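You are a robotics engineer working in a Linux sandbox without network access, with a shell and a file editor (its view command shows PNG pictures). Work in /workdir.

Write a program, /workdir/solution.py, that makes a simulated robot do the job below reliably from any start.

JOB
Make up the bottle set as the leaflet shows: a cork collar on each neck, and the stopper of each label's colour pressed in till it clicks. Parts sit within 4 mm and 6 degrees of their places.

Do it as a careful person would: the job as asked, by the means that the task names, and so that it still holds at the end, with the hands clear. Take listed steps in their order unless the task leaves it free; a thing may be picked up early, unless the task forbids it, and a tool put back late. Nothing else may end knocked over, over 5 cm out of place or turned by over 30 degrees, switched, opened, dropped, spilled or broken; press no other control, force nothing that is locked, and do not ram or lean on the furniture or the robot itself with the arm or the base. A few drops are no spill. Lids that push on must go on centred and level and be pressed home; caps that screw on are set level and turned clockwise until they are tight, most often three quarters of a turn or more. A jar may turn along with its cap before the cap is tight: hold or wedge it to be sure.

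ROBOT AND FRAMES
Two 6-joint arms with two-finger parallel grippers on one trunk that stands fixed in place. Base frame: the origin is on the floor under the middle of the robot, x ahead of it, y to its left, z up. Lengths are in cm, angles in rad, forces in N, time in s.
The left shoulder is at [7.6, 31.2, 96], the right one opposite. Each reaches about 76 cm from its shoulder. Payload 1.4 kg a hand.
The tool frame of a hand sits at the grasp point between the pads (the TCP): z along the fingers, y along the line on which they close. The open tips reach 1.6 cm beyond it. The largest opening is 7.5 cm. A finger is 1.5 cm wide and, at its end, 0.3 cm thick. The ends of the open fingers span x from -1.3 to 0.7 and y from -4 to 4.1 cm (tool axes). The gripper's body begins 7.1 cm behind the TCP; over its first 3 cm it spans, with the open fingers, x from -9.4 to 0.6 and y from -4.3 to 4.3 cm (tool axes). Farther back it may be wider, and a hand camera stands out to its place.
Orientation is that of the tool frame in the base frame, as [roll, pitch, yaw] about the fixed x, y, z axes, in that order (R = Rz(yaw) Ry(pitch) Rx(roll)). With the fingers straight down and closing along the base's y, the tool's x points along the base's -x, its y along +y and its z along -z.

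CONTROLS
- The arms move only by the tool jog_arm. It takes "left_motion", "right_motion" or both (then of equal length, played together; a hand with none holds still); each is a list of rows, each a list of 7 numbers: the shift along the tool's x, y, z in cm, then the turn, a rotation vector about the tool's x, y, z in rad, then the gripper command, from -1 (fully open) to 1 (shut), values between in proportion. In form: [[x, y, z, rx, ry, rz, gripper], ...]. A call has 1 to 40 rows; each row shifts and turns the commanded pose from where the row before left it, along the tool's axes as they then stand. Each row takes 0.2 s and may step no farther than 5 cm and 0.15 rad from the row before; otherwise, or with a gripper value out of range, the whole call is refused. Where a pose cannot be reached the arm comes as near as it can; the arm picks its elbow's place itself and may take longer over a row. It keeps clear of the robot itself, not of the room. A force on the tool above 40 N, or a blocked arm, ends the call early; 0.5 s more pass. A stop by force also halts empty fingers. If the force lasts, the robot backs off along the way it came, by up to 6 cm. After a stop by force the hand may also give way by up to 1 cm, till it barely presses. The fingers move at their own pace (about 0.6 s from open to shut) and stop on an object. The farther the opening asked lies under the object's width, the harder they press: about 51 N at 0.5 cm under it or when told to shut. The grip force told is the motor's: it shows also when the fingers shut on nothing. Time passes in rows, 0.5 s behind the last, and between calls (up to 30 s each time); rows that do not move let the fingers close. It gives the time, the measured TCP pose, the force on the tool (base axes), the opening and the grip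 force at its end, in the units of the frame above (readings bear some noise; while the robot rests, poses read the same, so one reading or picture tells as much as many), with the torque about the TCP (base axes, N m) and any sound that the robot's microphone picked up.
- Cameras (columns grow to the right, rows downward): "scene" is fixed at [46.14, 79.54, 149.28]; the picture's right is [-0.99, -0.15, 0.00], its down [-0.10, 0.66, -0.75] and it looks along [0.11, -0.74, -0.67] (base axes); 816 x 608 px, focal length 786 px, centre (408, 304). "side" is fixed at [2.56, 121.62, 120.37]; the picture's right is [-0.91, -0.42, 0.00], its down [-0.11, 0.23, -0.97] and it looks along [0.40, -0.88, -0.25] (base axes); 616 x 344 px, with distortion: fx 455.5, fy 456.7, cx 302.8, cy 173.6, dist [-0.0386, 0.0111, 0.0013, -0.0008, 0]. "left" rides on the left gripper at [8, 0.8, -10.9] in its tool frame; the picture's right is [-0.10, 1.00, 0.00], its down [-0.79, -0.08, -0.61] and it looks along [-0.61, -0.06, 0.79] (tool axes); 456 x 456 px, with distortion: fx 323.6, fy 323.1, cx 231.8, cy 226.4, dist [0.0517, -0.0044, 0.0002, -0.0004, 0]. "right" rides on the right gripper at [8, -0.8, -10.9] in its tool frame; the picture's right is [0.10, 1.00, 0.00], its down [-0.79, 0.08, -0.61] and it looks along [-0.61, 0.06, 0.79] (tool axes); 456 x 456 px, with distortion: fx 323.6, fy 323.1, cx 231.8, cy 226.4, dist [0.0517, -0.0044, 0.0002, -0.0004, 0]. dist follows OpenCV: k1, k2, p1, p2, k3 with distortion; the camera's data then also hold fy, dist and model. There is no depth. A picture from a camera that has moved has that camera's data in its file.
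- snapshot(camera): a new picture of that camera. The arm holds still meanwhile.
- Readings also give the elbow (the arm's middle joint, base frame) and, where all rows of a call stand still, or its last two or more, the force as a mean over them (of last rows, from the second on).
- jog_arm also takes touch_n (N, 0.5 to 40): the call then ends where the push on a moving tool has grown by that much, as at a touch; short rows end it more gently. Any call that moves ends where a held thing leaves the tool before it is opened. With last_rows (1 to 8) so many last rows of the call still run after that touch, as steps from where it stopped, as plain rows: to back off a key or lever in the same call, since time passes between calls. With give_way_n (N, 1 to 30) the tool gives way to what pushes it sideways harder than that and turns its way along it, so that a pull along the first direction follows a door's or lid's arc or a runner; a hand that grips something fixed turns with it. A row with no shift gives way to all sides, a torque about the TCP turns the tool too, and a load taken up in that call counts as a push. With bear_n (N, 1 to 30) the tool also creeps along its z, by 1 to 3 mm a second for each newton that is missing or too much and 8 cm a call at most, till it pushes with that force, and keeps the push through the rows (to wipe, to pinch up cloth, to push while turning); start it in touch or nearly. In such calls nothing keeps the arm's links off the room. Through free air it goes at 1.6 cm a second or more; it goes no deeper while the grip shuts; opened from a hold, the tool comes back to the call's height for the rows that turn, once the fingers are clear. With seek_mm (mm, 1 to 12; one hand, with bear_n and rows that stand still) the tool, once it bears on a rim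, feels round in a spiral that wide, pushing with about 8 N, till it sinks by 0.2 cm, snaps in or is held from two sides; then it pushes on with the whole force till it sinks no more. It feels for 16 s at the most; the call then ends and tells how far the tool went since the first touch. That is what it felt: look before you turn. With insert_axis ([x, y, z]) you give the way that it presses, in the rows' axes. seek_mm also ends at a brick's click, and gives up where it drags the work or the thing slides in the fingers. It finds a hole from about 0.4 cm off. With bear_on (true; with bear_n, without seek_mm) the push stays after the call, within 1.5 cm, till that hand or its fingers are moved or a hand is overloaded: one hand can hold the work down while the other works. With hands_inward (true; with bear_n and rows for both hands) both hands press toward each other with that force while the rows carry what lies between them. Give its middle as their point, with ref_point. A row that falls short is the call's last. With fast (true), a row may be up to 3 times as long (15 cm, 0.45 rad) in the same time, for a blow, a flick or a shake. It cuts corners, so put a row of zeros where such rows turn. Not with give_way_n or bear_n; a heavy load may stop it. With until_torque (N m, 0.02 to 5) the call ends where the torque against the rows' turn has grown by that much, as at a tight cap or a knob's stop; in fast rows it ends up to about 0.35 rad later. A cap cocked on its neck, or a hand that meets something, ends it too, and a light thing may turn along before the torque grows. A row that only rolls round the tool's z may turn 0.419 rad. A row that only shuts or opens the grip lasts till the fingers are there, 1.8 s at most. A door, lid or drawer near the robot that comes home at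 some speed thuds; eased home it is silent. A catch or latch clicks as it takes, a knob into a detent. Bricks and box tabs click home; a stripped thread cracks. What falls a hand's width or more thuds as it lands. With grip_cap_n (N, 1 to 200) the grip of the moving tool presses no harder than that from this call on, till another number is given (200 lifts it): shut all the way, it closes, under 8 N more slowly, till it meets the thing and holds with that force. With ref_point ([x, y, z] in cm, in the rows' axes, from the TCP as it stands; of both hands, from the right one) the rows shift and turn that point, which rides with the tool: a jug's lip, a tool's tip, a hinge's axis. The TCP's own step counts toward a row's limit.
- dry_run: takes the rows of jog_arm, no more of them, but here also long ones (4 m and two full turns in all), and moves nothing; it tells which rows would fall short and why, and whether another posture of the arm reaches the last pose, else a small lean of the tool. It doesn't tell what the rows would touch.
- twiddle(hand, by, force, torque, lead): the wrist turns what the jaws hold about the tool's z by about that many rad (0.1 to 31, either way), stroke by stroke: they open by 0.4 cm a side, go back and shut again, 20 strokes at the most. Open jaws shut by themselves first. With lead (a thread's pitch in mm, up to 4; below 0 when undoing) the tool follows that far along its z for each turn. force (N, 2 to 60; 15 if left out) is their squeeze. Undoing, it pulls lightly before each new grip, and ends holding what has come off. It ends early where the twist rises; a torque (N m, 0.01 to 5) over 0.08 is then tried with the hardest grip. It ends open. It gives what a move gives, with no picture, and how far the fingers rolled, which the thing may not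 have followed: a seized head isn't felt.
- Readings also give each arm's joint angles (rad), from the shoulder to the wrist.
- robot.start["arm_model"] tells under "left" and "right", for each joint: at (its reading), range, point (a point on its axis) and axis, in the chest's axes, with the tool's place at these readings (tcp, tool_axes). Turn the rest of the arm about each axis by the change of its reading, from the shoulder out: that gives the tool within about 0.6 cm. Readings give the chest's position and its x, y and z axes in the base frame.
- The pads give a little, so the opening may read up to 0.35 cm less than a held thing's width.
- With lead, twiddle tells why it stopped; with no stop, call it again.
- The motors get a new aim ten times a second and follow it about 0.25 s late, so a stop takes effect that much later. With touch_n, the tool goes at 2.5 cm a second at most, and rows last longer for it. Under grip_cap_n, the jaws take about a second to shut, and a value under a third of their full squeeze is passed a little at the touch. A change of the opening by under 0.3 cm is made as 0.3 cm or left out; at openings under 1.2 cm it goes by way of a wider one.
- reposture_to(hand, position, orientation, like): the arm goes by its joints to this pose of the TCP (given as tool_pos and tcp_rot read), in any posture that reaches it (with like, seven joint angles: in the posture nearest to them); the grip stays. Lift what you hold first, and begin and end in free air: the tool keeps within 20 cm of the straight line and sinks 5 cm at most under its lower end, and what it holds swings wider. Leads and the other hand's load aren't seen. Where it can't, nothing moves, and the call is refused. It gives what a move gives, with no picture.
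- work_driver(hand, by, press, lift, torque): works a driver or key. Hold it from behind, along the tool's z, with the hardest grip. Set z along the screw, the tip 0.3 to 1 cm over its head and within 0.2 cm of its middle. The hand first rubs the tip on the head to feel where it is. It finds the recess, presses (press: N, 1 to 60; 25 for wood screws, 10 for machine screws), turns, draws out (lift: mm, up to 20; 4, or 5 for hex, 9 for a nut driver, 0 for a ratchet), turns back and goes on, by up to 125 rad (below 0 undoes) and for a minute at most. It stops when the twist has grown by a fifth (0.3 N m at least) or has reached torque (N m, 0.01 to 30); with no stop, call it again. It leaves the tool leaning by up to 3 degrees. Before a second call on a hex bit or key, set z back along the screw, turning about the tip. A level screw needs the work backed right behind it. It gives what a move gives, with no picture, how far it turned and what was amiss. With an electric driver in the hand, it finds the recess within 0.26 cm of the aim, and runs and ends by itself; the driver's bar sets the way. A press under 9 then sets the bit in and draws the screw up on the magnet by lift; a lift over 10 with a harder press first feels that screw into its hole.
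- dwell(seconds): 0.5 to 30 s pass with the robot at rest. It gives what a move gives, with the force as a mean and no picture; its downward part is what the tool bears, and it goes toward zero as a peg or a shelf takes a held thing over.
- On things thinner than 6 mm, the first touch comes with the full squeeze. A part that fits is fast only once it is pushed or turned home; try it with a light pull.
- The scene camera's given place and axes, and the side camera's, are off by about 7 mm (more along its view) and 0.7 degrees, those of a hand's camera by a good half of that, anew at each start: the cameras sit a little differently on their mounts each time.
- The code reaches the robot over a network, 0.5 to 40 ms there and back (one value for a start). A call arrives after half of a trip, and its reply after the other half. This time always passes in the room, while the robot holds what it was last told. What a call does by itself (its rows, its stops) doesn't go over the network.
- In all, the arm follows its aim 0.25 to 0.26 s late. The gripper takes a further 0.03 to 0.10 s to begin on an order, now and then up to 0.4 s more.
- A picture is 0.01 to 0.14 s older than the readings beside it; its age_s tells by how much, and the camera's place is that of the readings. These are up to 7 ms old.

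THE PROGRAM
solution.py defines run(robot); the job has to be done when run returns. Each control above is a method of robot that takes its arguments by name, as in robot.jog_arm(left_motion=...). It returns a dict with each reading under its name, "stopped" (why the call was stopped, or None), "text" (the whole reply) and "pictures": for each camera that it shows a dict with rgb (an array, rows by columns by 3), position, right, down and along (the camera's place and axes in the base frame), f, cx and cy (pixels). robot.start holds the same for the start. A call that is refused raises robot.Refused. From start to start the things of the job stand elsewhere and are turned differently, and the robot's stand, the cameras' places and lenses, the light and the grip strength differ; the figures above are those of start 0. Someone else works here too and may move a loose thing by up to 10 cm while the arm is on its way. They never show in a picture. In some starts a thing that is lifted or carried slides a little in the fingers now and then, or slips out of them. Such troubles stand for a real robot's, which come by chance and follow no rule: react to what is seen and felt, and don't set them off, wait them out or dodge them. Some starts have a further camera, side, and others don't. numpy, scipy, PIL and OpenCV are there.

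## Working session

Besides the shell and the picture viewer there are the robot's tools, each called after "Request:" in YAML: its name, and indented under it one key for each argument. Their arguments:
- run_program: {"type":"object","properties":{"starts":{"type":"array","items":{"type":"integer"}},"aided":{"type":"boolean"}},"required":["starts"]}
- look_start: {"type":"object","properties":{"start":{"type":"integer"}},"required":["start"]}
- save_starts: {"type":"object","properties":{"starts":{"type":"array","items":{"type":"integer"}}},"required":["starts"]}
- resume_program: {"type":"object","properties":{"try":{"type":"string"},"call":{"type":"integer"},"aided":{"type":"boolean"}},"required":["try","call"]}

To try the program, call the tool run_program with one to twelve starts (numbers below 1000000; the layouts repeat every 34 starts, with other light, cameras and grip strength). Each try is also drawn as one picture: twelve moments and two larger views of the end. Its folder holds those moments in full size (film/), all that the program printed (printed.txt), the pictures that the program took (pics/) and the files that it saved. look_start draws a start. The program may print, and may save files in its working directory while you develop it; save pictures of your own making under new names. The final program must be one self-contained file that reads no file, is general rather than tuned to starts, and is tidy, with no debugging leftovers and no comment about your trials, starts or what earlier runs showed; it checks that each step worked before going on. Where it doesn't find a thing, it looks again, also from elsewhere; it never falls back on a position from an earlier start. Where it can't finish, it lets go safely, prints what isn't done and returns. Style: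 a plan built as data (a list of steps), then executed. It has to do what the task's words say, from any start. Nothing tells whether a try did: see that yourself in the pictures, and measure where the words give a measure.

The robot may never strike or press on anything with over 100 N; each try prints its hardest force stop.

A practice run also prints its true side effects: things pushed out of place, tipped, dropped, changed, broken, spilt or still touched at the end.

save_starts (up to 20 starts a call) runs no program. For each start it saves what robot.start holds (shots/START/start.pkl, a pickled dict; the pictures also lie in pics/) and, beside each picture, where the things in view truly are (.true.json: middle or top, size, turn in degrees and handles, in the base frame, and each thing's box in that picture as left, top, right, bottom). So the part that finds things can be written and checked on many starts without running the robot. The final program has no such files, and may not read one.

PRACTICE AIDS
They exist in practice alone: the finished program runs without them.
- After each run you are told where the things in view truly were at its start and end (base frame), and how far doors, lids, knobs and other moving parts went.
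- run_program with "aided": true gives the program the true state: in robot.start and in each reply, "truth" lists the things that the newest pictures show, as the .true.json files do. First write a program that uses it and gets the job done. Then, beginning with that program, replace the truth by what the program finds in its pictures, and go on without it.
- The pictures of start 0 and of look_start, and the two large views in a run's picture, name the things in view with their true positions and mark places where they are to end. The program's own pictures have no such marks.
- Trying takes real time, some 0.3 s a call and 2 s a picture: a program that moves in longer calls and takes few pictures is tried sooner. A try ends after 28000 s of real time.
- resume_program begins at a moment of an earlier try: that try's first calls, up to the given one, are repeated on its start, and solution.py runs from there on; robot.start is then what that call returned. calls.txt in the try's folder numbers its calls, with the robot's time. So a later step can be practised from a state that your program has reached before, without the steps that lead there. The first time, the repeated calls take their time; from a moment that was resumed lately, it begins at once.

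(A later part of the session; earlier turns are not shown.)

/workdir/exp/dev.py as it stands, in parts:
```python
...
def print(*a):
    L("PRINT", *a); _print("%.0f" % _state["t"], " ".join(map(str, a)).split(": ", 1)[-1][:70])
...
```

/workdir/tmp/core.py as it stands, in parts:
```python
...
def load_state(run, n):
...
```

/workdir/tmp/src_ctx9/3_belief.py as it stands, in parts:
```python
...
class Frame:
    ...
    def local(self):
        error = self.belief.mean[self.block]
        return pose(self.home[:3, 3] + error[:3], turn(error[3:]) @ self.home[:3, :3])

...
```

```bash
cd /workdir; cat src/4_tracking.py; cat tmp/core.py; cat exp/dev.py
```

```text
# ------------------------------------------------------------------ pictures

PAINTS = {  # ranges of log(red / green), log(blue / green) and log(brightness), all against the table's colour
    "red": ((0.3, 1.6), (-0.15, 0.15), (-1.6, 0.2)),
    "black": ((-0.03, 0.1), (-0.1, 0.05), (-2.3, -0.9)),
    "white": ((-0.05, 0.06), (-0.08, 0.05), (-0.7, 0.6)),
    "yellow": ((0.05, 0.3), (-2.2, -0.6), (-1.3, 0.3)),
    "green": ((-0.7, -0.1), (-0.7, -0.08), (-1.7, -0.7)),
    "brown": ((0.16, 0.7), (-0.7, -0.06), (-1.8, -0.9)),
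    "blue": ((-0.35, 0.02), (0.2, 1.0), (-1.7, -0.6)),
    "clear": ((-0.1, 0.02), (-0.1, 0.02), (-0.9, 0.1)),
    "cork": ((0.12, 0.33), (-0.46, -0.16), (-1.7, -0.1)),
    "dark wood": ((0.08, 0.32), (-0.3, -0.05), (-1.0, -0.3)),
    "pale wood": ((0.1, 0.25), (-0.38, -0.12), (-0.35, 0.05)),
    "hollow": ((0.15, 0.45), (-0.5, -0.08), (-2.8, -1.0)),
    "ink": ((0.08, 0.45), (-0.45, -0.04), (-2.4, -0.7)),
    "table": ((-0.04, 0.06), (-0.07, 0.05), (-0.9, 0.4)),
    "brass": ((0.1, 0.22), (-0.8, -0.36), (-1.2, 0.1)),
}
WORK_AREA = ((12.0, 84.0), (-70.0, 70.0))


def table_grid(spacing):
    xs, ys = np.meshgrid(*(np.arange(low, high, spacing) for low, high in WORK_AREA))
    return np.c_[xs.ravel(), ys.ravel(), np.full(xs.size, TABLE_HEIGHT)]


class Picture:
    """One picture, with the lens that took it and the uncertain frame of its camera."""

    def __init__(self, data, camera):
        self.camera, self.rgb = camera, np.asarray(data["rgb"])
        self.size = np.array(self.rgb.shape[1::-1])
        self.focal = np.array([data["f"], data.get("fy", data["f"])])
        self.centre = np.array([data["cx"], data["cy"]]) - 0.5
        self.distortion = data.get("dist", (0.0, 0.0))[:2]
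        self.smooth = cv2.GaussianBlur(self.rgb.astype(np.float32), (0, 0), 0.6)
        self.ridges, self.tints, self.likenesses = None, None, {}

    def pixels(self, local):
        """Projects points that are given in the camera's frame."""
        flat = local[..., :2] / np.maximum(local[..., 2:], 0.5)
        square = np.minimum((flat ** 2).sum(-1, keepdims=True), 2)
        return flat * (1 + square * (self.distortion[0] + square * self.distortion[1])) * self.focal + self.centre

    def project(self, points):
        return self.pixels(carry(inverse(self.camera.pose()), points))

    def slopes(self, points):
        """Pixels of the points, and how they change as the points shift."""
        pixels = self.project(points + np.vstack([np.zeros(3), 1e-3 * np.eye(3)])[:, None])
        return pixels[0], np.moveaxis(pixels[1:] - pixels[0], 0, -1) / 1e-3

    def covers(self, points, border=5):
        local = carry(inverse(self.camera.pose()), points)
        pixels = self.pixels(local)
        return (local[..., 2] > 3) & ((pixels > border) & (pixels < self.size - 1 - border)).all(-1)

    def sample(self, pixels, image=None, method=cv2.INTER_LINEAR):
        image = self.smooth if image is None else image
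        flat = pixels.reshape(-1, 2).astype(np.float32)
        grid = np.resize(flat, (len(flat) // 4096 + 1, min(len(flat), 4096), 2))
        values = cv2.remap(image, grid, None, method, borderMode=cv2.BORDER_REPLICATE)
        return values.reshape(-1, *image.shape[2:])[:len(flat)].reshape(*pixels.shape[:-1], *image.shape[2:])

    def table_colour(self):
        """The colour of the lit table, from the greyer and brighter spots of the picture."""
        spots = self.smooth[::12, ::12].reshape(-1, 3)
        saturation = np.ptp(np.log(spots + 4), axis=1).clip(0.45)
        greys = spots[np.argsort(saturation, kind="stable")[:len(spots) * 2 // 3]]
        return np.median(greys[greys.sum(1) >= np.quantile(greys.sum(1), 0.7)], 0).clip(1)

    def likeness(self, paint, points):
        """How like a paint the picture is where the points lie, from 0 to 1."""
        if self.tints is None:
            red, green, blue = np.moveaxis(self.smooth / self.table_colour() + 0.05, 2, 0)
            self.tints = np.log(np.dstack([red / green, blue / green, (red + green + blue) / 3]))
        if paint not in self.likenesses:
            low, high = np.transpose(PAINTS[paint])
            beyond = (self.tints - self.tints.clip(low, high)) / (0.05, 0.06, 0.2)
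            self.likenesses[paint] = np.exp(-0.5 * (beyond ** 2).sum(2)).astype(np.float32)
        return self.sample(self.project(points), self.likenesses[paint])

    def nearest_edges(self, pixels, along, radius):
        """Offset and contrast of the likeliest edge across each piece of outline."""
        steps = np.arange(-radius - 1, radius + 1.01, 0.5)
        across = pixels[:, None] + (along[:, ::-1] * (-1, 1))[:, None] * steps[:, None]
        strips = [self.sample(across + k * along[:, None], method=cv2.INTER_CUBIC) for k in (-1.2, 0, 1.2)]
        profile = sum(strips) / 3
        slope = length(profile[:, 2:] - profile[:, :-2])
        skewed = length(strips[2] - strips[0])[:, 1:-1] / 2.4
        contrast = np.maximum(slope - 1.5 * skewed, 0) / (profile[:, 1:-1].mean(2) + 25)
        peaks = (slope[:, 1:-1] >= slope[:, 2:]) & (slope[:, 1:-1] > slope[:, :-2])
        merit = peaks * np.sqrt(contrast[:, 1:-1]) * np.exp(-0.5 * (steps[2:-2] / (0.7 * radius)) ** 2)
        rows, best = np.arange(len(pixels)), merit.argmax(1) + 1
        before, peak, after = (slope[rows, best + k] for k in (-1, 0, 1))
        seen = merit.max(1) > 0
        offset = steps[best + 1] + 0.25 * (before - after) / np.minimum(before - 2 * peak + after, -1e-6)
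        return np.where(seen, offset, 0), contrast[rows, best] * seen

    def edge_maps(self):
        """For each of eight directions, how much more of an edge runs near each pixel than in its surroundings."""
        tone = np.log(self.smooth + 25)
        dx, dy = cv2.Sobel(tone, cv2.CV_32F, 1, 0) / 8, cv2.Sobel(tone, cv2.CV_32F, 0, 1) / 8
        xx, xy, yy = (cv2.GaussianBlur((a * b).sum(2), (0, 0), 0.8) for a, b in ((dx, dx), (dx, dy), (dy, dy)))
        angles = (np.arange(8) * np.pi / 8).astype(np.float32)
        slopes = [np.sqrt(np.abs(xx * sine * sine - 2 * xy * sine * cosine + yy * cosine * cosine))
                  for sine, cosine in zip(np.sin(angles), np.cos(angles))]
        maps = np.zeros((8, *xx.shape), np.float32)
        for k in range(8):
            edge = np.maximum(slopes[k] - 1.5 * slopes[k - 4], 0)
            edge /= edge + 0.06
            maps[k] = cv2.GaussianBlur(cv2.dilate(edge, np.ones((3, 3))), (0, 0), 1.0) - cv2.blur(edge, (21, 21))
        return maps

    def edge_scores(self, pixels, along):
        """How well an edge of the right direction runs within a pixel or two of each place."""
        if self.ridges is None:
            self.ridges = self.edge_maps()
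        direction = np.rint(np.arctan2(along[..., 1], along[..., 0]) * 8 / np.pi).astype(int) % 8
        spot = np.rint(pixels).astype(int).clip(0, self.size - 1)
        return self.ridges[direction, spot[..., 1], spot[..., 0]]


def hidden(points, eye, blockers, owner=None):
    """Which points lie behind a blocker as seen from the eye."""
    covered = np.zeros(len(points), bool)
    for blocker in blockers:
        back = inverse(blocker.pose())
        covered |= blocker.shape.hides(carry(back, points), carry(back, eye), 0.0 if blocker is owner else 0.2)
    return covered


class Trace:
    """The part of a thing's outline that a picture should show, and how it lies to the picture's edges."""

    def __init__(self, picture, thing, blockers):
        self.picture, self.thing = picture, thing
        place, eye = thing.pose(), picture.camera.position()
        own_eye = carry(inverse(place), eye)
        points, steps = thing.shape.outline(own_eye)
        facing = ~thing.shape.hides(points, own_eye) if thing in blockers else np.ones(len(points), bool)
        shown = facing & picture.covers(carry(place, points))
        if shown.any():
            shown[shown] = ~hidden(carry(place, points[shown]), eye, [b for b in blockers if b is not thing])
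        self.points, self.steps, self.share = points[shown], steps[shown], shown.sum() / facing.sum()
        self.support, self.crowding = 0.0, 1.0
        along_axis = abs(unit(own_eye - Z * thing.shape.height / 2)[2])
        self.end_on = bool(thing.shape.walls) and along_axis > 0.96
        self.depth_doubt = np.interp(along_axis, (0.1, 0.3), (0.02, 0.004)) if thing.shape is COLLAR else 0.004
        if thing.shape.walls:
            self.crowding = self.overlaps(place)

    def overlaps(self, place):
        """How many pieces of the outline fall on each piece in the picture, so that no edge counts twice."""
        pixels = self.picture.project(carry(place, self.points))
        spans = self.picture.project(carry(place, self.points + self.steps * 0.01)) * 100 - pixels * 100
        apart, along = pixels[:, None] - pixels, unit(spans)
        beside = (apart * along[:, ::-1] * (-1, 1)).sum(2)
        ahead = np.abs((apart * along).sum(2)) / (length(spans) + 1e-6)
        return (np.exp(-(beside / 2) ** 2) * (1 - ahead).clip(0)).sum(1)

    def aim(self):
        """Projects the outline as now believed; the slopes are for a motion of the thing against the camera."""
        place = self.thing.pose()
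        arms = self.points @ place[:3, :3].T
        self.pixels, slopes = self.picture.slopes(arms + place[:3, 3])
        along = np.einsum("nij,nj->ni", slopes, self.steps @ place[:3, :3].T)
        self.along, self.weights = unit(along), np.minimum(length(along) / 4, 1) / self.crowding
        self.slopes = np.concatenate([slopes, np.cross(arms[:, None], slopes)], 2)
        self.motions = twists_at(place[:3, 3], self.thing.motions() - self.picture.camera.motions())

    def measure(self, radius):
        self.aim()
        self.offsets, contrast = self.picture.nearest_edges(self.pixels, self.along, radius)
        self.sharpness = np.clip(contrast / 0.08, 0, 1) ** 2
        self.across = np.einsum("ni,nij->nj", self.along[:, ::-1] * (-1, 1), self.slopes)
        agreement = self.sharpness / (1 + (self.offsets / 0.9) ** 4)
        self.support = agreement @ self.weights / (self.weights.sum() + 2)
        return self.support


def fit(belief, traces, prior, radii):
    """Moves the mean till the outlines lie on the edges; returns the drop in covariance and the strain on the prior."""
    eye = traces[0].picture.camera.position()
    depths = [trace.depth_doubt * np.r_[trace.thing.middle() - eye, 0, 0, 0] for trace in traces]
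    scatter = block_diag(*(np.diag(np.square([0.015] * 3 + [0.002] * 3)) + np.outer(depth, depth) for depth in depths))
    for radius in radii:
        for trace in traces:
            trace.measure(radius)
        motions = np.vstack([trace.motions for trace in traces])
        cross = belief.cov @ motions.T
        spread, start = motions @ cross + scatter, motions @ (prior - belief.mean)
        moves = np.zeros(len(start))
        for _ in range(5):
            blocks, pulls = [], []
            for trace, move in zip(traces, moves.reshape(-1, 6)):
                misfit = (trace.offsets - trace.across @ move) / (0.3 * radius)
                weighted = trace.across.T * (trace.weights * trace.sharpness / (1 + misfit ** 2) / (0.3 * radius) ** 2)
                blocks.append(weighted @ trace.across)
                pulls.append(weighted @ trace.offsets)
            information = block_diag(*blocks)
            blend = np.linalg.inv(np.eye(len(start)) + information @ spread)
            pull = blend @ (np.concatenate(pulls) - information @ start)
            moves = start + spread @ pull
        belief.mean = prior + cross @ pull
    drop = cross @ blend @ information @ cross.T
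    return (drop + drop.T) / 2, pull @ spread @ pull


def likely_means(belief, traces, count=3):
    """Tries the belief's widest doubts on a grid; returns the means that put the outlines best on edges."""
    for trace in traces:
        trace.aim()
    values, vectors = np.linalg.eigh(belief.cov)
    root = vectors * np.sqrt(values.clip(0))
    pick = slice(None, None, 1 + sum(len(trace.points) for trace in traces) // 250)
    slopes = np.vstack([trace.slopes[pick] @ (trace.motions @ root) for trace in traces])
    pixels, along, weights = (np.concatenate([getattr(trace, name)[pick] for trace in traces])
                              for name in ("pixels", "along", "weights"))
    flat = slopes.reshape(-1, len(root))
    values, vectors = np.linalg.eigh(flat.T @ flat / len(pixels))
    widths, modes = np.sqrt(values[:-4:-1].clip(1e-6)), vectors[:, :-4:-1]
    reach = np.minimum(3 * widths / 2.5, 24).astype(int)
    axes = [np.linspace(-3, 3, 2 * steps + 1) * (steps > 0) for steps in reach]
    grid = np.stack(np.meshgrid(*axes), -1).reshape(-1, 3)
    grid = grid[length(grid) <= 3.05]
    flow = (slopes @ modes).astype(np.float32)
    outlines = (pixels + np.einsum("gk,nik->gni", part, flow) for part in np.array_split(grid, 1 + len(grid) // 4000))
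    scores = np.concatenate([traces[0].picture.edge_scores(outline, along) @ weights for outline in outlines])
    scores = scores / weights.sum() - 0.003 * length(grid) ** 2
    means = []
    while len(means) < count and np.isfinite(scores.max()):
        best = grid[scores.argmax()]
        means.append(belief.mean + root @ modes @ best)
        scores[length((grid - best) * widths) < 6] = -np.inf
    return means


def track(picture, things, blockers, least=0.4):
    """Updates the belief with the things that the picture bears out; returns the traces of all in view."""
    belief = picture.camera.belief

    def traces_of(chosen):
        return [trace for trace in (Trace(picture, thing, blockers) for thing in chosen) if len(trace.points) >= 12]

    prior, traces = belief.mean.copy(), traces_of(things)
    best, best_merit = prior, -np.inf
    for mean in likely_means(belief, traces) if traces else []:
        belief.mean = mean
        traces = traces_of(things)
        if traces:
            strain = fit(belief, traces, prior, (5, 3, 2))[1]
            merit = sum((trace.measure(2) - 0.2) * trace.weights.sum() for trace in traces) - 0.2 * strain
            if merit > best_merit:
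                best, best_merit = belief.mean, merit
    belief.mean = best
    traces = traces_of(things)
    borne_out = [trace for trace in traces if trace.measure(2) > least]
    if borne_out:
        belief.cov = belief.cov - fit(belief, borne_out, prior, (2, 2))[0]
    else:
        belief.mean = prior
    for trace in traces:
        trace.measure(2)
    return {trace.thing: trace for trace in traces}


import glob,pickle,sys,time
for f in sorted(glob.glob('/workdir/src/[0-9]_*.py')): exec(compile(open(f).read(),f,'exec'))
np.set_printoptions(precision=3,suppress=True,linewidth=170)
allt=pickle.load(open('/workdir/tmp/allt.pkl','rb'))
def overlay(pic,traces,sc=2):
    im=cv2.resize(pic.rgb,None,fx=sc,fy=sc,interpolation=cv2.INTER_CUBIC)[...,::-1].copy()
    for t in traces:
        for u,o,s in zip(t.pixels,t.offsets,t.sharpness): cv2.circle(im,tuple(((u+.5)*sc-.5).round().astype(int)),1,(0,255,0) if s>.4 and abs(o)<1 else (0,0,255),-1)
        cv2.putText(im,'%.2f'%t.support,tuple((t.pixels.mean(0)*sc).astype(int)),0,.45,(255,0,255),1)
    return im
def tile(ims,n,out='/workdir/tmp/a.png'):
    h=max(i.shape[0] for i in ims);w=max(i.shape[1] for i in ims)
    ims=[np.pad(i,((0,h-i.shape[0]),(0,w-i.shape[1]),(0,0))) for i in ims]
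    while len(ims)%n: ims.append(ims[0]*0)
    cv2.imwrite(out,np.vstack([np.hstack(ims[k:k+n]) for k in range(0,len(ims),n)]))
def shape_of(n): return STAND if 'stand' in n else HOLDER if 'holder' in n else BOTTLE if 'l bottle' in n else COLLAR if 'collar' in n else STOPPER if 'l stopper' in n else None
def true_pose(t): return pose(t['centre'][:2]+[74],turn(Z*np.radians(t['yaw']+(90 if 'holder' in t['name'] else 0))))
class _Un(pickle.Unpickler):
    def persistent_load(self, k): return None if k=='None' else globals()[k]
def load_state(run, n):
    scene, name, d, t = _Un(open('/workdir/runs/%s/s%03d.pkl'%(run,n),'rb')).load()
    d['rgb']=cv2.imdecode(np.frombuffer(d.pop('png'),np.uint8),1)
    class R:
        def snapshot(self,camera): return dict(pictures={camera:d})
    scene.robot=R()
    for a in scene.arms:
        if not hasattr(a,'room'): a.room=max([44.]+[a.side*y+10 for _,y in scene.footprints])
    for kind in (scene.bottles,scene.stoppers):
        for th in kind: th.rivals=[o for o in kind if o is not th]
    if not hasattr(scene,'keep_out'): scene.keep_out=Thing(scene.belief,KEEP_OUT)
    return scene,name,d
def short(scene,t): return t.name.replace(" bottle", "B").replace(" stopper", "S").replace("cork collar", "C%d" % (scene.collars.index(t) if t.shape is COLLAR else 0))


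# ---- development logging
import time as _time, pickle as _pickle
_log = open("log.txt", "w")
_state = dict(n=0, t=0.0, job=None, truth={})
np.set_printoptions(precision=2, suppress=True, linewidth=200)
_print = print
def L(*a):
    _print("%6.1f" % _state["t"], *a, file=_log, flush=True)
def print(*a):
    L("PRINT", *a); _print("%.0f" % _state["t"], " ".join(map(str, a)).split(": ", 1)[-1][:70])
def _wrap(cls, name, before=None, after=None):
    f = getattr(cls, name)
    def g(self, *a, **k):
        if before: before(self, *a, **k)
        r = f(self, *a, **k)
        if after: after(self, r, *a, **k)
        return r
    setattr(cls, name, g)
def _took(self, r, reply):
    _state["t"] = reply.get("t", _state["t"])
    heard = [l for l in reply["text"].splitlines() if l.startswith("heard")]
    if "out of reach" in reply["text"] or reply.get("stopped"): L("TEXT", " | ".join(l for l in reply["text"].splitlines() if not l.startswith(("left_", "right_", "chest")))[:600])
    if heard or reply.get("stopped"): L("   ", self.name, heard, reply.get("stopped"))
_wrap(Arm, "take", after=_took)
_track = track
def track(picture, things, blockers, least=0.4):
    r = _track(picture, things, blockers, least)
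    if _state["job"] and picture.camera.belief is _state["job"].belief:
        _state["pic"] = picture; _state.setdefault("traces", {}).update(r)
    return r
def _short(t): return t.name.replace(" bottle", "B").replace(" stopper", "S").replace("cork collar", "C%d" % (_state["job"].scene.collars.index(t) if t.shape is COLLAR else 0))
def _looked(self, r, camera):
    pic, traces = _state["pic"], _state.pop("traces", {})
    _state["n"] += 1
    L("look %d %s" % (_state["n"], camera), " ".join("%s:%.2f%s" % (_short(t), tr.support, "!" * int(t.missed)) for t, tr in traces.items() if tr.share > 0.3),
      "NEW " + " ".join("%s%s%s" % (_short(t), t.middle(), "" if t.pose()[2, 2] > 0.9 else "tilt%.0f" % np.degrees(np.arccos(t.pose()[2, 2]))) for t in r) if r else "")
    for arm in self.arms:
        if arm.load and arm.name == camera:
            h = arm.load.local(); L("     hold", carry(h, Z * GRIP_HEIGHT[arm.load.shape.name]), "pitch %.1f" % np.degrees(np.arctan2(-h[0, 2], -h[2, 2])), "w", arm.width)
    sc = 2 if camera != "scene" else 1.5
    im = cv2.resize(pic.rgb, None, fx=sc, fy=sc, interpolation=cv2.INTER_CUBIC)[..., ::-1].copy()
    for t in self.things:
        if t.sightings:
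            tr = Trace(pic, t, self.blockers(pic))
            if len(tr.points) > 3:
                tr.measure(2)
                for u, o, s in zip(tr.pixels, tr.offsets, tr.sharpness):
                    cv2.circle(im, tuple(((u + .5) * sc - .5).round().astype(int)), 1, (0, 255, 0) if s > .4 and abs(o) < 1 else (0, 0, 255), -1)
                cv2.putText(im, "%s %.2f" % (_short(t), tr.support), tuple((tr.pixels.mean(0) * sc).astype(int)), 0, .45, (255, 0, 255), 1)
    cv2.imwrite("o%03d.jpg" % _state["n"], im, [cv2.IMWRITE_JPEG_QUALITY, 85])
_wrap(Scene, "look", after=_looked)
_wrap(Thing, "doubt", before=lambda self: L("DOUBT", self.name))
_wrap(Linkage, "doubt", before=lambda self: L("DOUBT", self.side, self.joints))
def _made(self, r, robot): _state["job"] = self
_wrap(Job, "__init__", after=_made)
def _surveyed(self, r):
    L("SURVEY plate %.2f" % self.scene.plate_evidence, "stand yaw %.0f" % np.degrees(np.arctan2(*self.scene.stand.pose()[1::-1, 0])), " ".join("%s%s*%d" % (_short(t), t.middle()[:2], t.sightings) for t in self.scene.things))
_wrap(Job, "survey", after=_surveyed)
def _visit(self, v, step, *a, **k):
    L("VISIT", step.words, v.arm.name, "held" if v.arm.load else "take", "pitch %.0f" % np.degrees(np.arctan2(-v.hold[0, 2], -v.hold[2, 2])), "cost %.1f drop %.1f open %.1f ahead %.1f lean %.0f" % (v.cost, v.drop, v.opening, -carry(inverse(v.hold), PINCH)[0], np.degrees(np.arcsin(v.work()[2, 1]))), "at", v.spot.place[:3, 3], "q", v.arm.linkage.solve(v.work()), "cpu %.0f" % _time.process_time())
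    _state["step"] = step
_wrap(Job, "next_visit", after=_visit)
def _st(name):
    def after(self, r, *a, **k):
        st = _state.get("step")
        L("    ", name, "off", st.offset() if st and st.base and self.load else "", "F", np.array(self.reply[self.name + "_contact_force"]), "c-q", ((self.command - self.joints) * 1e3).round().astype(int), *(["arg", a[-1]] if name == "set_opening" else []), "w", self.width)
    _wrap(Arm, name, after=after)
for _n in ("line_up", "sink", "lean_to", "set_opening"): _st(_n)
def _lined(self, r, point, goal, tol): L("      miss", self.crossing(point, goal)[0])
_wrap(Arm, "line_up", after=_lined)
def _glided(self, r, *goals, **k):
    e = inverse(goals[-1]) @ self.pose(); st = _state.get("step")
    L("     glide err", self.pose()[:3, 3] - goals[-1][:3, 3], "%.1fdeg" % np.degrees(length(turn_vector(e[:3, :3]))), "F", np.array(self.reply[self.name + "_contact_force"]), *(["off", st.offset()] if st and st.base and self.load and length(st.offset()) < 7 else []))
_wrap(Arm, "glide", after=_glided)
_run = run
def run(robot):
    _run(robot)
    j = _state["job"]
    L("END", [(a.name, j.belief.mean[a.linkage.terms[0]], a.extra_friction * 1e3) for a in j.arms])
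    _print("end t=%.0f looks=%d cpu=%.0f" % (_state["t"], _state["n"], _time.process_time()))

# ---- recording for offline replay
import io as _io
_rec = []
def _record(self, r, reply):
    n = self.name
    _rec.append(dict(t=_state["t"], arm=n, c=self.command.copy(), q=self.joints.copy(), F=reply[n + "_contact_force"], M=reply[n + "_torque"], w=self.width,
                     load=self.load.shape.name if self.load else None, tag=_state.get("tag"), pose=self.pose()))
_wrap(Arm, "take", after=_record)
for _n in ("line_up", "sink", "press", "ease", "set_opening", "glide", "sync"):
    _wrap(Arm, _n, before=lambda self, *a, _n=_n, **k: _state.update(tag=_n), after=lambda self, *a, **k: _state.update(tag=None))
class _Pick(_pickle.Pickler):
    def persistent_id(self, o):
        if o is _state["job"].scene.robot: return "None"
        if isinstance(o, dict) and "text" in o and "pictures" in o: return "None"
        if isinstance(o, (type, Shape)):
            for k, v in globals().items():
                if v is o and not k.startswith("_"): return k
_Pic = Picture.__init__
def _newpic(self, data, camera):
    _Pic(self, data, camera)
    job = _state["job"]
    if job:
        d = {k: v for k, v in data.items() if k != "rgb"}; d["png"] = cv2.imencode(".png", np.asarray(data["rgb"]))[1].tobytes()
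        name = next(k for k, v in job.scene.cameras.items() if v is camera)
        with open("s%03d.pkl" % (_state["n"] + 1), "wb") as f: _Pick(f).dump((job.scene, name, d, _state["t"]))
Picture.__init__ = _newpic
_run2 = run
def run(robot):
    try: _run2(robot)
    finally: _pickle.dump(_rec, open("rec.pkl", "wb"))
```

```bash
cd /workdir; export OMP_NUM_THREADS=1 OPENBLAS_NUM_THREADS=1; sed -n 1,110p src/6_arm.py; grep -n "class HandShape" -A45 src/2_shapes.py | head -90
```

```text
# ------------------------------------------------------------------ arms

class Arm:
    """One arm with its hand and camera. Goals are true poses; friction and the load's weight are fed forward."""
    FRICTION = np.array([0.0063, 0.0072, 0.0068, 0.012, 0.0115, 0.0102])
    FRICTION_BY_LOAD = np.array([0.0, 0.0015, 0.0015, 0.005, 0.008, 0.0])
    DROOP = np.array([0.0, 0.002, 0.0027, 0.0, 0.0, 0.0])
    STIFFNESS = np.array([80.0, 80.0, 80.0, 20.0, 10.0, 10.0])
    LENS_AXES = np.array([[-0.0975, -0.787, -0.609], [0.995, -0.077, -0.060], [0.0, -0.612, 0.791]])
    BOTTLE_WEIGHT = 1.2

    def __init__(self, robot, belief, name):
        self.robot, self.name, self.side = robot, name, SIDES[name]
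        self.linkage = Linkage(belief, self.side)
        mirror = np.array([[self.side, 1, 1], [1, self.side, self.side], [1, 1, 1]])
        mount = pose((8.0, 0.78 * self.side, -10.9), Rotation.from_matrix(self.LENS_AXES * mirror).as_matrix())
        self.camera = Frame(belief, self.linkage, mount, (0.27, 0.25, 0.36, 0.005, 0.005, 0.005))
        self.hand, self.links = Thing(belief, gripper(FULL_OPENING)), Thing(belief, Shape("arm", []))
        self.hand.parent = self.linkage
        self.reply, self.opening, self.load = robot.start, FULL_OPENING, None
        self.room = 44.0  # how far out to its side the room is known to be free
        self.joints = self.read_joints()
        self.assume_at_rest()
        self.direction, self.extra_friction, self.way_out = np.zeros(6, int), np.zeros(6), []
        self.synced = self.parked = self.heard_click = False
        self.take(robot.start)

    def read_joints(self):
        rotation = Rotation.from_euler("xyz", self.reply[f"{self.name}_tcp_rot"]).as_matrix()
        joints = backward(self.side, pose(self.reply[f"{self.name}_tool_pos"], rotation))
        return np.delete(self.reply[f"{self.name}_joint angles"], 2) if joints is None else joints

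    def take(self, reply):
        self.reply, self.push = reply, reply[f"{self.name}_contact_force"][2]
        self.joints, self.width = self.read_joints(), reply[f"{self.name}_gripper_width"]
        self.heard_click |= any(line.startswith("heard") and ("snap" in line or "click" in line)
                                for line in reply["text"].splitlines())
        self.linkage.observe(self.joints, np.tanh((self.command - self.joints) / 0.004))
        self.hand.shape = gripper(self.width)
        cube = np.array(list(itertools.product((-1, 1), repeat=3)))
        self.links.shape = Shape("arm", [Hull([*(a + half * cube), *(b + half * cube)])
                                         for a, b, half in self.bones(self.joints)])

    def bones(self, joints):
        """Ends and half widths of the links, the wrist's motor and the camera's rod."""
        _, points, directions = forward(self.side, joints)
        points = carry(self.linkage.mounting(), points)
        palm, lens = carry(self.linkage.pose_at(joints), [(-4.4, 0, -13), (9, 0, -12)])
        links = [(a, b, 4.2) for a, b in itertools.pairwise([*points[1:], palm])]
        return links + [(points[4], points[4] + 6.5 * self.side * directions[4], 3.5), (palm, lens, 1.6)]

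    def forearm(self, joints):
        """Centres and radii of balls that stand for the forearm and the wrist's motor."""
        _, forearm, wrist, _, _, motor, _ = self.bones(joints)
        return np.vstack([np.linspace(a, b, 6) for a, b, _ in (forearm, wrist, motor)]), np.full(18, 4.0)

    def overhang(self, joints):
        """How far the arm reaches out to where furniture may stand."""
        return max(0, *(self.side * end[1] + half - self.room - 2 for _, end, half in self.bones(joints)))

    def pose(self):
        return self.linkage.pose()

    def holds(self, shape):
        return -0.7 < self.width - 2 * shape.radius < 0.35

    def rows(self, commands):
        """The rows for some joint commands, as finely as the robot takes them, and the commanded pose at their end."""
        rows, aim = [], self.aim
        for joints in commands:
            step = inverse(aim) @ forward(self.side, joints)[0]
            shift, twist = step[:3, 3].round(2), np.radians(np.degrees(turn_vector(step[:3, :3])).round(2))
            rows.append([*shift.tolist(), *twist.tolist(), 1 - 2 * self.opening / FULL_OPENING])
            aim = aim @ pose(shift, turn(twist))
        return {f"{self.name}_motion": rows}, aim

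    def assume_at_rest(self):
        """Takes the commanded pose to be the measured one."""
        self.command, self.aim = self.joints, forward(self.side, self.joints)[0]

    def passes(self, route):
        """Whether the robot would let the arm through these joint readings."""
        try:
            return "fall short" not in self.robot.dry_run(**self.rows(route)[0])["text"]
        except self.robot.Refused:
            return False

    def stride(self, start, end):
        """The share of a full row that a joint step takes."""
        step = inverse(forward(self.side, start)[0]) @ forward(self.side, end)[0]
        shift, twist = length(step[:3, 3]), length(turn_vector(step[:3, :3]))
        return max(shift / 4.5, twist / 0.13, np.abs(end - start).max() / 0.15)

    def play(self, goals):
        """Runs through joint commands, a row each unless the step is too long for one."""
        commands = [self.command]
        for goal in np.clip(goals, JOINT_LOW + 0.005, JOINT_HIGH - 0.005):
            commands += list(np.linspace(commands[-1], goal, int(self.stride(commands[-1], goal)) + 2)[1:])
        for first in range(1, len(commands), 40):
            part = commands[first:first + 40]
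            rows, aim = self.rows(part)
            try:
                reply = self.robot.jog_arm(**rows)
            except self.robot.Refused as refusal:
                raise Obstruction(f"the {self.name} arm's move was refused: {refusal}") from refusal
            self.command, self.aim = part[-1], aim
            self.take(reply)
            trouble = reply["stopped"] or ("it fell short" if "out of reach" in reply["text"] else None)
            if trouble:
                self.synced = False
```

```bash
cd /workdir; export OMP_NUM_THREADS=1 OPENBLAS_NUM_THREADS=1; cat > tmp/t60.py <<'E'
exec(open('/workdir/tmp/core.py').read())
import os
runs=sys.argv[1:] or sorted(os.path.basename(r) for r in glob.glob('/workdir/runs/03[45]_*'))
for run in runs:
    fs=sorted(glob.glob('/workdir/runs/%s/s*.pkl'%run))
    for n in (1,len(fs)):
        scene,name,d=load_state(run,n)
        out=[]
        for a in scene.arms:
            b=a.camera.block
            out.append('%s %s sd %s rot %s'%(a.name[0],np.round(a.camera.local()[:3,3],2),np.round(np.sqrt(np.diag(scene.belief.cov)[b][:3]),2),np.round(np.degrees(scene.belief.mean[b][3:]),1)))
        print(run,'%3d'%n,' | '.join(out))
E
python3 tmp/t60.py
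```

```text
034_start102   1 l [  8.19   1.2  -11.25] sd [0.05 0.07 0.06] rot [-0.3 -0.   0.3] | r [  8.38  -0.75 -10.91] sd [0.05 0.06 0.05] rot [-0.3 -0.1 -0.1]
034_start102  95 l [  8.19   1.21 -11.24] sd [0.02 0.03 0.03] rot [-0.3  0.1  0.4] | r [  8.41  -0.74 -10.94] sd [0.02 0.04 0.03] rot [-0.3 -0.1 -0. ]
034_start103   1 l [  7.61   0.68 -10.67] sd [0.04 0.07 0.05] rot [ 0.2 -0.4  0.1] | r [  7.92  -0.54 -10.44] sd [0.04 0.06 0.05] rot [-0.4  0.1 -0.1]
034_start103  92 l [  7.59   0.73 -10.63] sd [0.02 0.03 0.03] rot [ 0.3 -0.5  0.3] | r [  7.85  -0.54 -10.44] sd [0.02 0.03 0.02] rot [-0.4  0.3 -0.1]
034_start104   1 l [  7.75   0.64 -10.56] sd [0.04 0.06 0.05] rot [-0.1 -0.3  0.2] | r [  8.23  -0.84 -11.66] sd [0.05 0.07 0.06] rot [-0.1 -0.4 -0.1]
034_start104  96 l [  7.74   0.58 -10.55] sd [0.01 0.03 0.02] rot [-0.3 -0.3  0. ] | r [  8.23  -0.82 -11.64] sd [0.02 0.04 0.03] rot [-0.1 -0.4  0.1]
034_start105   1 l [  7.48   1.08 -10.87] sd [0.04 0.07 0.05] rot [-0.1 -0.3 -0. ] | r [  7.55  -0.56 -10.55] sd [0.04 0.07 0.05] rot [ 0.  -0.1 -0.1]
034_start105  98 l [  7.56   0.99 -10.96] sd [0.01 0.03 0.02] rot [-0.2 -0.2 -0.3] | r [  7.58  -0.65 -10.54] sd [0.02 0.03 0.03] rot [-0.3 -0.3 -0.3]
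034_start106   1 l [  8.03   0.99 -11.45] sd [0.05 0.07 0.06] rot [-0.  -0.2  0.1] | r [  7.52  -0.97 -11.1 ] sd [0.04 0.07 0.05] rot [ 0.1 -0.2 -0.1]
034_start106  81 l [  8.01   1.02 -11.42] sd [0.02 0.04 0.03] rot [ 0.  -0.1  0.2] | r [  7.51  -0.94 -11.15] sd [0.01 0.03 0.02] rot [0.2 0.  0.1]
034_start107   1 l [  8.12   0.39 -11.54] sd [0.05 0.07 0.06] rot [ 0.  -0.4  0.2] | r [  8.28  -0.72 -11.14] sd [0.05 0.07 0.06] rot [-0.1 -0.3 -0.1]
034_start107  87 l [  8.13   0.39 -11.52] sd [0.02 0.05 0.03] rot [-0.  -0.5  0.3] | r [  8.28  -0.78 -11.15] sd [0.02 0.04 0.03] rot [-0.2 -0.3 -0.2]
034_start108   1 l [  8.15   0.6  -11.38] sd [0.05 0.07 0.05] rot [ 0.1 -0.1  0.1] | r [  7.85  -0.83 -11.08] sd [0.04 0.07 0.05] rot [ 0.1  0.3 -0.2]
034_start108  89 l [  8.13   0.54 -11.39] sd [0.01 0.03 0.02] rot [-0. -0.  0.] | r [  7.82  -0.74 -11.09] sd [0.02 0.03 0.03] rot [0.3 0.5 0.1]
034_start109   1 l [  7.59   0.34 -10.37] sd [0.04 0.06 0.05] rot [ 0.1 -0.1  0.2] | r [  8.36  -0.86 -11.55] sd [0.05 0.07 0.06] rot [ 0.  -0.  -0.2]
034_start109  83 l [  7.5    0.35 -10.29] sd [0.02 0.04 0.03] rot [0.1 0.  0.3] | r [  8.36  -0.92 -11.61] sd [0.02 0.04 0.03] rot [-0.1  0.2 -0.4]
034_start110   1 l [  8.36   0.54 -11.33] sd [0.05 0.07 0.06] rot [ 0.1 -0.1 -0. ] | r [  8.37  -0.25 -11.37] sd [0.05 0.07 0.06] rot [-0.2 -0.3  0.1]
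034_start110  84 l [  8.38   0.55 -11.35] sd [0.02 0.03 0.03] rot [ 0.1 -0.1  0. ] | r [  8.4   -0.32 -11.44] sd [0.02 0.04 0.03] rot [-0.5 -0.1 -0. ]
034_start111   1 l [  7.54   0.26 -10.45] sd [0.04 0.06 0.05] rot [ 0.2 -0.1  0.2] | r [  7.94  -0.88 -10.93] sd [0.04 0.07 0.05] rot [-0.1  0.1 -0.2]
034_start111  97 l [  7.4    0.17 -10.43] sd [0.02 0.04 0.03] rot [-0.2  0.3  0.1] | r [  7.89  -0.88 -10.94] sd [0.02 0.03 0.03] rot [-0.1  0.3 -0.1]
034_start112   1 l [  8.36   0.58 -10.68] sd [0.04 0.06 0.05] rot [-0.1 -0.2  0.2] | r [  8.41  -0.97 -11.34] sd [0.05 0.07 0.06] rot [ 0.   0.2 -0.2]
034_start112  80 l [  8.37   0.56 -10.69] sd [0.02 0.03 0.03] rot [-0.2 -0.1  0.2] | r [  8.41  -0.98 -11.34] sd [0.02 0.05 0.03] rot [-0.   0.2 -0.2]
034_start132   1 l [  8.24   0.57 -11.15] sd [0.04 0.07 0.05] rot [ 0.  -0.3  0.1] | r [  7.94  -0.68 -10.94] sd [0.04 0.07 0.05] rot [-0.2 -0.1 -0.2]
034_start132  85 l [  8.26   0.53 -11.17] sd [0.03 0.04 0.03] rot [-0.1 -0.4  0. ] | r [  7.95  -0.72 -10.99] sd [0.01 0.03 0.02] rot [-0.3 -0.  -0.2]
035_start113   1 l [  8.19   0.65 -11.55] sd [0.05 0.07 0.06] rot [ 0.4 -0.1 -0.1] | r [  8.48  -0.84 -10.9 ] sd [0.05 0.06 0.05] rot [ 0.2 -0.3 -0.3]
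035_start113  80 l [  8.18   0.59 -11.6 ] sd [0.01 0.03 0.02] rot [ 0.2  0.1 -0.3] | r [  8.5   -0.85 -10.92] sd [0.04 0.06 0.05] rot [ 0.2 -0.3 -0.4]
035_start114   1 l [  8.5    0.55 -11.09] sd [0.05 0.06 0.05] rot [-0.1 -0.1 -0. ] | r [  7.81  -0.77 -10.96] sd [0.04 0.07 0.05] rot [-0.1 -0.1 -0.2]
035_start114  91 l [  8.56   0.43 -11.11] sd [0.01 0.03 0.02] rot [-0.4 -0.3 -0.3] | r [  7.75  -0.79 -10.96] sd [0.02 0.04 0.03] rot [-0.2  0.2 -0.2]
035_start115   1 l [  8.14   0.92 -11.89] sd [0.05 0.07 0.06] rot [-0.4 -0.2  0.2] | r [  8.34  -0.98 -11.25] sd [0.05 0.07 0.05] rot [-0.4 -0.5  0.1]
035_start115  82 l [  8.16   0.84 -11.9 ] sd [0.02 0.04 0.03] rot [-0.7 -0.2  0.1] | r [  8.4   -0.96 -11.32] sd [0.02 0.05 0.03] rot [-0.5 -0.5  0.3]
035_start116   1 l [  8.57   0.98 -11.33] sd [0.05 0.06 0.06] rot [ 0.3 -0.5 -0. ] | r [  7.83  -1.11 -11.56] sd [0.06 0.07 0.07] rot [ 0.5 -0.4 -0.3]
035_start116 150 l [  8.62   0.97 -11.32] sd [0.01 0.03 0.02] rot [ 0.2 -0.7  0.1] | r [  7.05  -0.75 -10.4 ] sd [0.02 0.04 0.04] rot [0.1 0.2 0.2]
035_start117   1 l [  7.98   0.47 -11.29] sd [0.04 0.07 0.05] rot [ 0.1 -0.2 -0. ] | r [  7.73  -0.58 -10.7 ] sd [0.04 0.06 0.05] rot [-0.2 -0.1 -0. ]
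035_start117  90 l [  8.     0.4  -11.31] sd [0.02 0.04 0.03] rot [-0.  -0.1 -0.2] | r [  7.71  -0.57 -10.63] sd [0.02 0.05 0.03] rot [-0.2 -0.1  0.1]
035_start118   1 l [  7.91   1.01 -11.04] sd [0.04 0.07 0.05] rot [ 0.3 -0.4 -0. ] | r [  7.86  -0.88 -10.74] sd [0.04 0.06 0.05] rot [ 0.1 -0.3 -0.2]
035_start118  83 l [  7.89   1.01 -11.01] sd [0.02 0.04 0.03] rot [ 0.4 -0.3 -0. ] | r [  7.83  -0.88 -10.73] sd [0.03 0.06 0.04] rot [ 0.1 -0.2 -0.2]
035_start119   1 l [  7.75   0.87 -10.84] sd [0.04 0.07 0.05] rot [ 0.2 -0.2  0.1] | r [  7.75  -0.48 -10.8 ] sd [0.04 0.07 0.05] rot [ 0.1 -0.2 -0.1]
035_start119 102 l [  7.76   0.89 -10.83] sd [0.02 0.04 0.03] rot [ 0.2 -0.2  0.2] | r [  7.73  -0.51 -10.82] sd [0.03 0.05 0.04] rot [ 0.1 -0.1 -0.2]
035_start120   1 l [  7.97   0.83 -10.78] sd [0.04 0.06 0.05] rot [-0.1 -0.2  0.3] | r [  7.93  -1.06 -10.63] sd [0.04 0.06 0.05] rot [ 0.  -0.1 -0.2]
035_start120  86 l [  7.95   0.84 -10.82] sd [0.02 0.03 0.02] rot [-0.1 -0.1  0.3] | r [  7.91  -0.99 -10.66] sd [0.02 0.04 0.03] rot [ 0.2 -0.   0.1]
035_start121   1 l [  8.38   0.96 -11.19] sd [0.05 0.06 0.05] rot [-0.1 -0.4  0.2] | r [  7.85  -1.08 -10.41] sd [0.04 0.06 0.05] rot [-0.1  0.1 -0.1]
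035_start121  84 l [  8.42   0.9  -11.2 ] sd [0.02 0.04 0.03] rot [-0.3 -0.4  0.1] | r [  7.82  -1.03 -10.45] sd [0.02 0.03 0.03] rot [ 0.   0.4 -0. ]
035_start122   1 l [  8.12   0.79 -10.96] sd [0.04 0.06 0.05] rot [0.2 0.  0.1] | r [  7.6   -0.88 -10.81] sd [0.04 0.07 0.05] rot [ 0.2 -0.1 -0.2]
035_start122  90 l [  8.08   0.75 -10.95] sd [0.01 0.03 0.02] rot [ 0.   0.2 -0. ] | r [  7.61  -0.89 -10.81] sd [0.03 0.06 0.04] rot [ 0.1 -0.1 -0.2]
035_start123   1 l [  7.25   0.81 -10.72] sd [0.04 0.07 0.05] rot [-0.  -0.1  0. ] | r [  7.96  -0.57 -10.61] sd [0.04 0.06 0.05] rot [-0.2 -0.2 -0.1]
035_start123  92 l [  7.27   0.73 -10.81] sd [0.02 0.04 0.03] rot [-0.2  0.1 -0.2] | r [  7.95  -0.59 -10.59] sd [0.02 0.04 0.03] rot [-0.3 -0.1 -0.2]
035_start124   1 l [  8.13   0.57 -10.59] sd [0.04 0.06 0.05] rot [ 0.  -0.1  0.2] | r [  7.78  -0.84 -10.99] sd [0.04 0.07 0.05] rot [ 0.   0.  -0.2]
035_start124  97 l [  8.12   0.53 -10.6 ] sd [0.02 0.04 0.03] rot [-0.  -0.   0.1] | r [  7.79  -0.88 -11.09] sd [0.02 0.03 0.02] rot [ 0.   0.2 -0.4]
```

```bash
cd /workdir; export OMP_NUM_THREADS=1 OPENBLAS_NUM_THREADS=1; cat src/2_shapes.py; ls runs/035_start116 | head; ls runs/035_start116/pics | head -5; ls shots | head -80 | tr '\n' ' '
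```

```text
# ------------------------------------------------------------------ shapes

@dataclass
class Tube:
    """A cylinder about the z axis, with or without a bore."""
    radius: float
    low: float
    high: float
    bore: float = 0.0

    def depth(self, origins, rays, grow):
        """The share of each ray that runs inside."""
        def wall(radius):
            square = (rays[:, :2] ** 2).sum(1) + 1e-12
            middle = -(origins[:, :2] * rays[:, :2]).sum(1) / square
            half = np.sqrt(np.maximum(middle ** 2 - ((origins[:, :2] ** 2).sum(1) - radius ** 2) / square, 0))
            return middle - half, middle + half

        low, high = (self.low - grow - origins[:, 2]) / rays[:, 2], (self.high + grow - origins[:, 2]) / rays[:, 2]
        enter, leave = wall(self.radius + grow)
        enter = np.maximum(np.maximum(enter, np.minimum(low, high)), 0)
        leave = np.minimum(np.minimum(leave, np.maximum(low, high)), 1)
        if not self.bore:
            return leave - enter
        bore_enter, bore_leave = wall(self.bore - grow)
        return leave - enter - np.maximum(np.minimum(leave, bore_leave) - np.maximum(enter, bore_enter), 0)

    def distance(self, points):
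        out = np.hypot(points[..., 0], points[..., 1]) - self.radius
        up = np.maximum(self.low - points[..., 2], points[..., 2] - self.high)
        return np.hypot(np.maximum(out, 0), np.maximum(up, 0)) + np.minimum(np.maximum(out, up), 0)


class Hull:
    """The convex body around some corners."""

    def __init__(self, corners):
        self.planes = np.unique(ConvexHull(np.array(list(corners), float)).equations.round(6), axis=0)

    def depth(self, origins, rays, grow):
        """The share of each ray that runs inside."""
        slope = rays @ self.planes[:, :3].T + 1e-12
        hits = (grow - self.planes[:, 3] - origins @ self.planes[:, :3].T) / slope
        return np.where(slope > 0, hits, 1).min(1).clip(max=1) - np.where(slope < 0, hits, 0).max(1).clip(0)

    def distance(self, points):
        return (points @ self.planes[:, :3].T + self.planes[:, 3]).max(-1)


def ring(radius, height, centre=0.0, count=36):
    """Points on a level circle, and the steps from each to the next."""
    angles = np.arange(count) * 2 * np.pi / count
    spokes = radius * np.c_[np.cos(angles), np.sin(angles), np.zeros(count)]
    return spokes + (centre, 0, height), np.cross(Z, spokes) * 2 * np.pi / count


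def line(start, end, spacing=0.7):
    """Points on a straight line, and the steps from each to the next."""
    span = np.subtract(end, start)
    count = max(1, round(length(span) / spacing))
    return start + np.outer(np.arange(count) + 0.5, span / count), np.tile(span / count, (count, 1))


def front(radius, *heights):
    """Points on the side of a round part that faces along x."""
    return np.array([(radius * np.cos(angle), radius * np.sin(angle), z) for angle in (-0.8, 0, 0.8) for z in heights])


@dataclass(eq=False)
class Shape:
    """What a thing fills, the edges that it shows, its patches of one colour, and the tilts that it can rest at.

    Walls are the flanks of its round parts; slants are tilts that it keeps only where something props it.
    """
    name: str
    solids: list
    edges: list = field(default_factory=list)
    walls: list = field(default_factory=list)
    patches: list = field(default_factory=list)
    tilts: tuple = (0.0,)
    slants: tuple = ()
    radius: float = 0.0
    height: float = 0.0
    holes: tuple = ()
    bore: float = 0.0

    def outline(self, eye):
        pieces = list(self.edges)
        for (radius, low, high), sign in itertools.product(self.walls, (1, -1)):
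            angle = np.arctan2(eye[1], eye[0]) + sign * np.arccos(radius / max(radius, np.hypot(*eye[:2])))
            flank = radius * np.array([np.cos(angle), np.sin(angle), 0])
            pieces.append(line(flank + Z * low, flank + Z * high, 0.3))
        return tuple(np.vstack(part) for part in zip(*pieces))

    def hides(self, points, eye, grow=0.0):
        rays = eye - points + 1e-9
        return np.max([solid.depth(points, rays, grow) for solid in self.solids], 0) * length(rays) > 0.15

    def distance(self, points):
        return np.min([solid.distance(points) for solid in self.solids], 0)

    def apart(self, places, place):
        """How far the ends of the axis lie in some poses from where they lie in one."""
        ends = np.array([[0, 0, 0, 1], [0, 0, self.height, 1]]).T
        return np.linalg.norm((places - place) @ ends, axis=-2).max(-1)

    def needs_prop(self, place, tolerance=0.02):
        return min(abs(np.arccos(np.clip(place[2, 2], -1, 1)) - tilt) for tilt in self.tilts) > tolerance

    def resting(self, tilt, heading, place=(0.0, 0.0)):
        """The pose on the table, tilted toward a heading, with the middle over a place."""
        rotation = turn(Z * heading) @ turn(Y * tilt)
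        middle = rotation @ Z * self.height / 2
        lowest = (self.outline(Y * 100)[0] @ rotation[2]).min() if tilt else 0.0
        return pose((place[0] - middle[0], place[1] - middle[1], TABLE_HEIGHT - lowest), rotation)


def board(name, size, holes, bore):
    """A block with a row of holes along its x axis."""
    x, y, top = size[0] / 2, size[1] / 2, size[2]
    edges = [ring(bore, top, centre) for centre in holes]
    for sign, z in itertools.product((1, -1), (0.05, top)):
        edges += [line((0.3 - x, sign * y, z), (x - 0.3, sign * y, z)),
                  line((sign * x, 0.3 - y, z), (sign * x, y - 0.3, z))]
    between = np.r_[holes, holes[-1] - holes[0] + holes[1]] - (holes[1] - holes[0]) / 2
    patches = [np.array([(u, v, top) for u in between.clip(1 - x, x - 1) for v in (0.9 - y, 0, y - 0.9)]),
               np.array([(u, v, top) for u in holes for v in (-0.3 * bore, 0.3 * bore)]),
               np.array([(u, v, 0) for u in holes for v in (-y - 3, y + 3)] + [(-x - 3, 0, 0), (x + 3, 0, 0)])]
    return Shape(name, [Hull(itertools.product((-x, x), (-y, y), (0, top)))], edges, [], patches,
                 radius=np.hypot(x, y), height=top, holes=holes, bore=bore)


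def leaflet():
    """The leaning board, known by its outline and its dark drawings of the stand; the origin is mid front foot."""
    def face(*spots):
        return np.array([(across, 0.495 * up - 0.03, 0.869 * up) for across, up in spots])

    frames = ((-21, 21, 0.1, 30.5), (7.55, 19.85, 5.35, 8.3))
    edges = [line(a, b, 1.0) for left, right, low, high in frames
             for a, b in itertools.pairwise(face((left, low), (right, low), (right, high), (left, high), (left, low)))]
    drawings = face(*itertools.product((10.6, 13.6, 16.6), (6, 7.6)), (-4.5, 6.3), (3, 5.2), (5, 5))
    paper = face((-3, 2.5), (3, 2.5), (10, 3.5), (17, 3.5), (10, 10.3), (17, 10.3), (-3, 12.7), (3, 12.7), (-15, 1.5))
    body = Hull((x, y, z) for x in (-21, 21) for y, z in ((0, 0), (19.3, 0), (15.1, 26.5)))
    return Shape("leaflet", [body], edges, [], [drawings, paper], radius=29.0, height=26.5)


def trunk(margin):
    """The robot's mast, and the platform that bears the arms."""
    platform = Hull(itertools.product((-5, 17 + margin), (-43 - margin, 43 + margin), (80, 86.3 + margin)))
    return Shape("trunk", [platform, Tube(3 + margin, 86, 160)], radius=50.0)


def gripper(opening):
    """The hand in the tool's frame; its edges are those that its own camera sees of the fingers."""
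    half = opening / 2
    solids, edges = [Hull(itertools.product((-9.4, 0.7), (-8, 8), (-10, -6.2)))], []
    for sign in (1, -1):
        def finger(*corners):
            return [(x, sign * (half + y), z) for x, y, z in corners]

        tip = finger((0.7, 0, 1.3), (0.7, 0.25, 1.3), (-0.5, 0, 1.6), (-0.5, 0.25, 1.6))
        waist = finger((0.7, 0, -1.3), (0.7, 0.66, -1.3), (-2.7, 0, -1.3), (-2.7, 0.5, -1.3))
        root = finger((0.7, 0, -7.1), (0.7, 3.1, -7.1), (-7, 0, -7.1), (-7, 2, -7.1))
        solids += [Hull(tip + waist), Hull(waist + root)]
        inner = finger((-0.984, 0, 1), (-1.846, 0, 0), (-3.663, 0, -3), (-4.453, 0, -4))
        outer = finger((0.7, 0.253, 1), (0.7, 0.66, -1.3), (0.7, 2.211, -5))
        edges += [line(a, b, 0.25) for edge in (inner, outer) for a, b in itertools.pairwise(edge)]
    return Shape("gripper", solids, edges)


HOLES = (-11.4, -3.8, 3.8, 11.4)
STAND = board("stand", (30.95, 7.57, 3.0), HOLES, 2.19)
HOLDER = board("holder", (24.4, 4.78, 2.4), (-9.3, -3.1, 3.1, 9.3), 1.05)
LEAFLET = leaflet()
TRUNK, KEEP_OUT = trunk(0.0), trunk(1.1)
BOTTLE = Shape("bottle", [Tube(2.05, 0, 7.75), Tube(1.2, 7.75, 11.15)],
               [ring(2.09, 0.29), ring(2.12, 3.0), ring(2.1, 6.56), ring(1.265, 11.18)],
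               [(2.09, 0.5, 2.8), (2.115, 3.2, 6.4), (2.065, 6.8, 7.4), (1.25, 8.4, 11.0)],
               [front(2.12, 3.6, 4.8, 6.0), front(1.25, 8.6, 9.5, 10.4)],
               (0.0, np.pi / 2), (0.3, 0.6, 0.85, 1.1, 1.35, 1.8, 2.05), radius=2.1, height=11.2)
COLLAR = Shape("collar", [Tube(2.02, 0.1, 1.22, bore=1.4)],
               [ring(2.05, 0.12), ring(2.04, 1.24), ring(1.37, 1.24), ring(1.4, 0.07)], [(2.05, 0.2, 1.1)],
               [np.vstack([ring(1.7, 1.3, count=8)[0], front(2.05, 0.7)])],
               (0.0, np.pi / 2), (0.35, 0.75, 1.15), radius=2.05, height=1.3)
STOPPER = Shape("stopper", [Tube(0.9, 0.1, 2.0), Tube(1.47, 2.0, 3.35)],
                [ring(0.925, 0.17, count=24), ring(1.5, 1.88), ring(1.45, 3.4)],
                [(0.94, 0.3, 1.75), (1.555, 2.15, 3.15)],
                [np.vstack([ring(0.9, 3.4, count=4)[0], front(1.56, 2.4, 3.0)]), front(0.94, 0.4, 0.8)],
                (0.0, 1.24, np.pi / 2, np.pi), (0.4, 0.8, 1.9, 2.3, 2.7), radius=1.56, height=3.4)


calls.txt
film
film.png
log.txt
o001.jpg
o002.jpg
o003.jpg
o004.jpg
o005.jpg
o006.jpg
000_left.json
000_left.png
000_right.json
000_right.png
000_scene.json
0 1 10 11 12 13 14 15 16 17 18 19 2 20 21 22 23 24 25 26 27 28 29 3 30 31 32 33 34 35 36 37 38 39 4 5 6 7 8 9 
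```

Request:
save_starts:
  starts: [116]

```text
shots/116: start.pkl, pics/000_scene.true.json, pics/000_right.true.json, pics/000_left.true.json, pics/000_side.true.json
```

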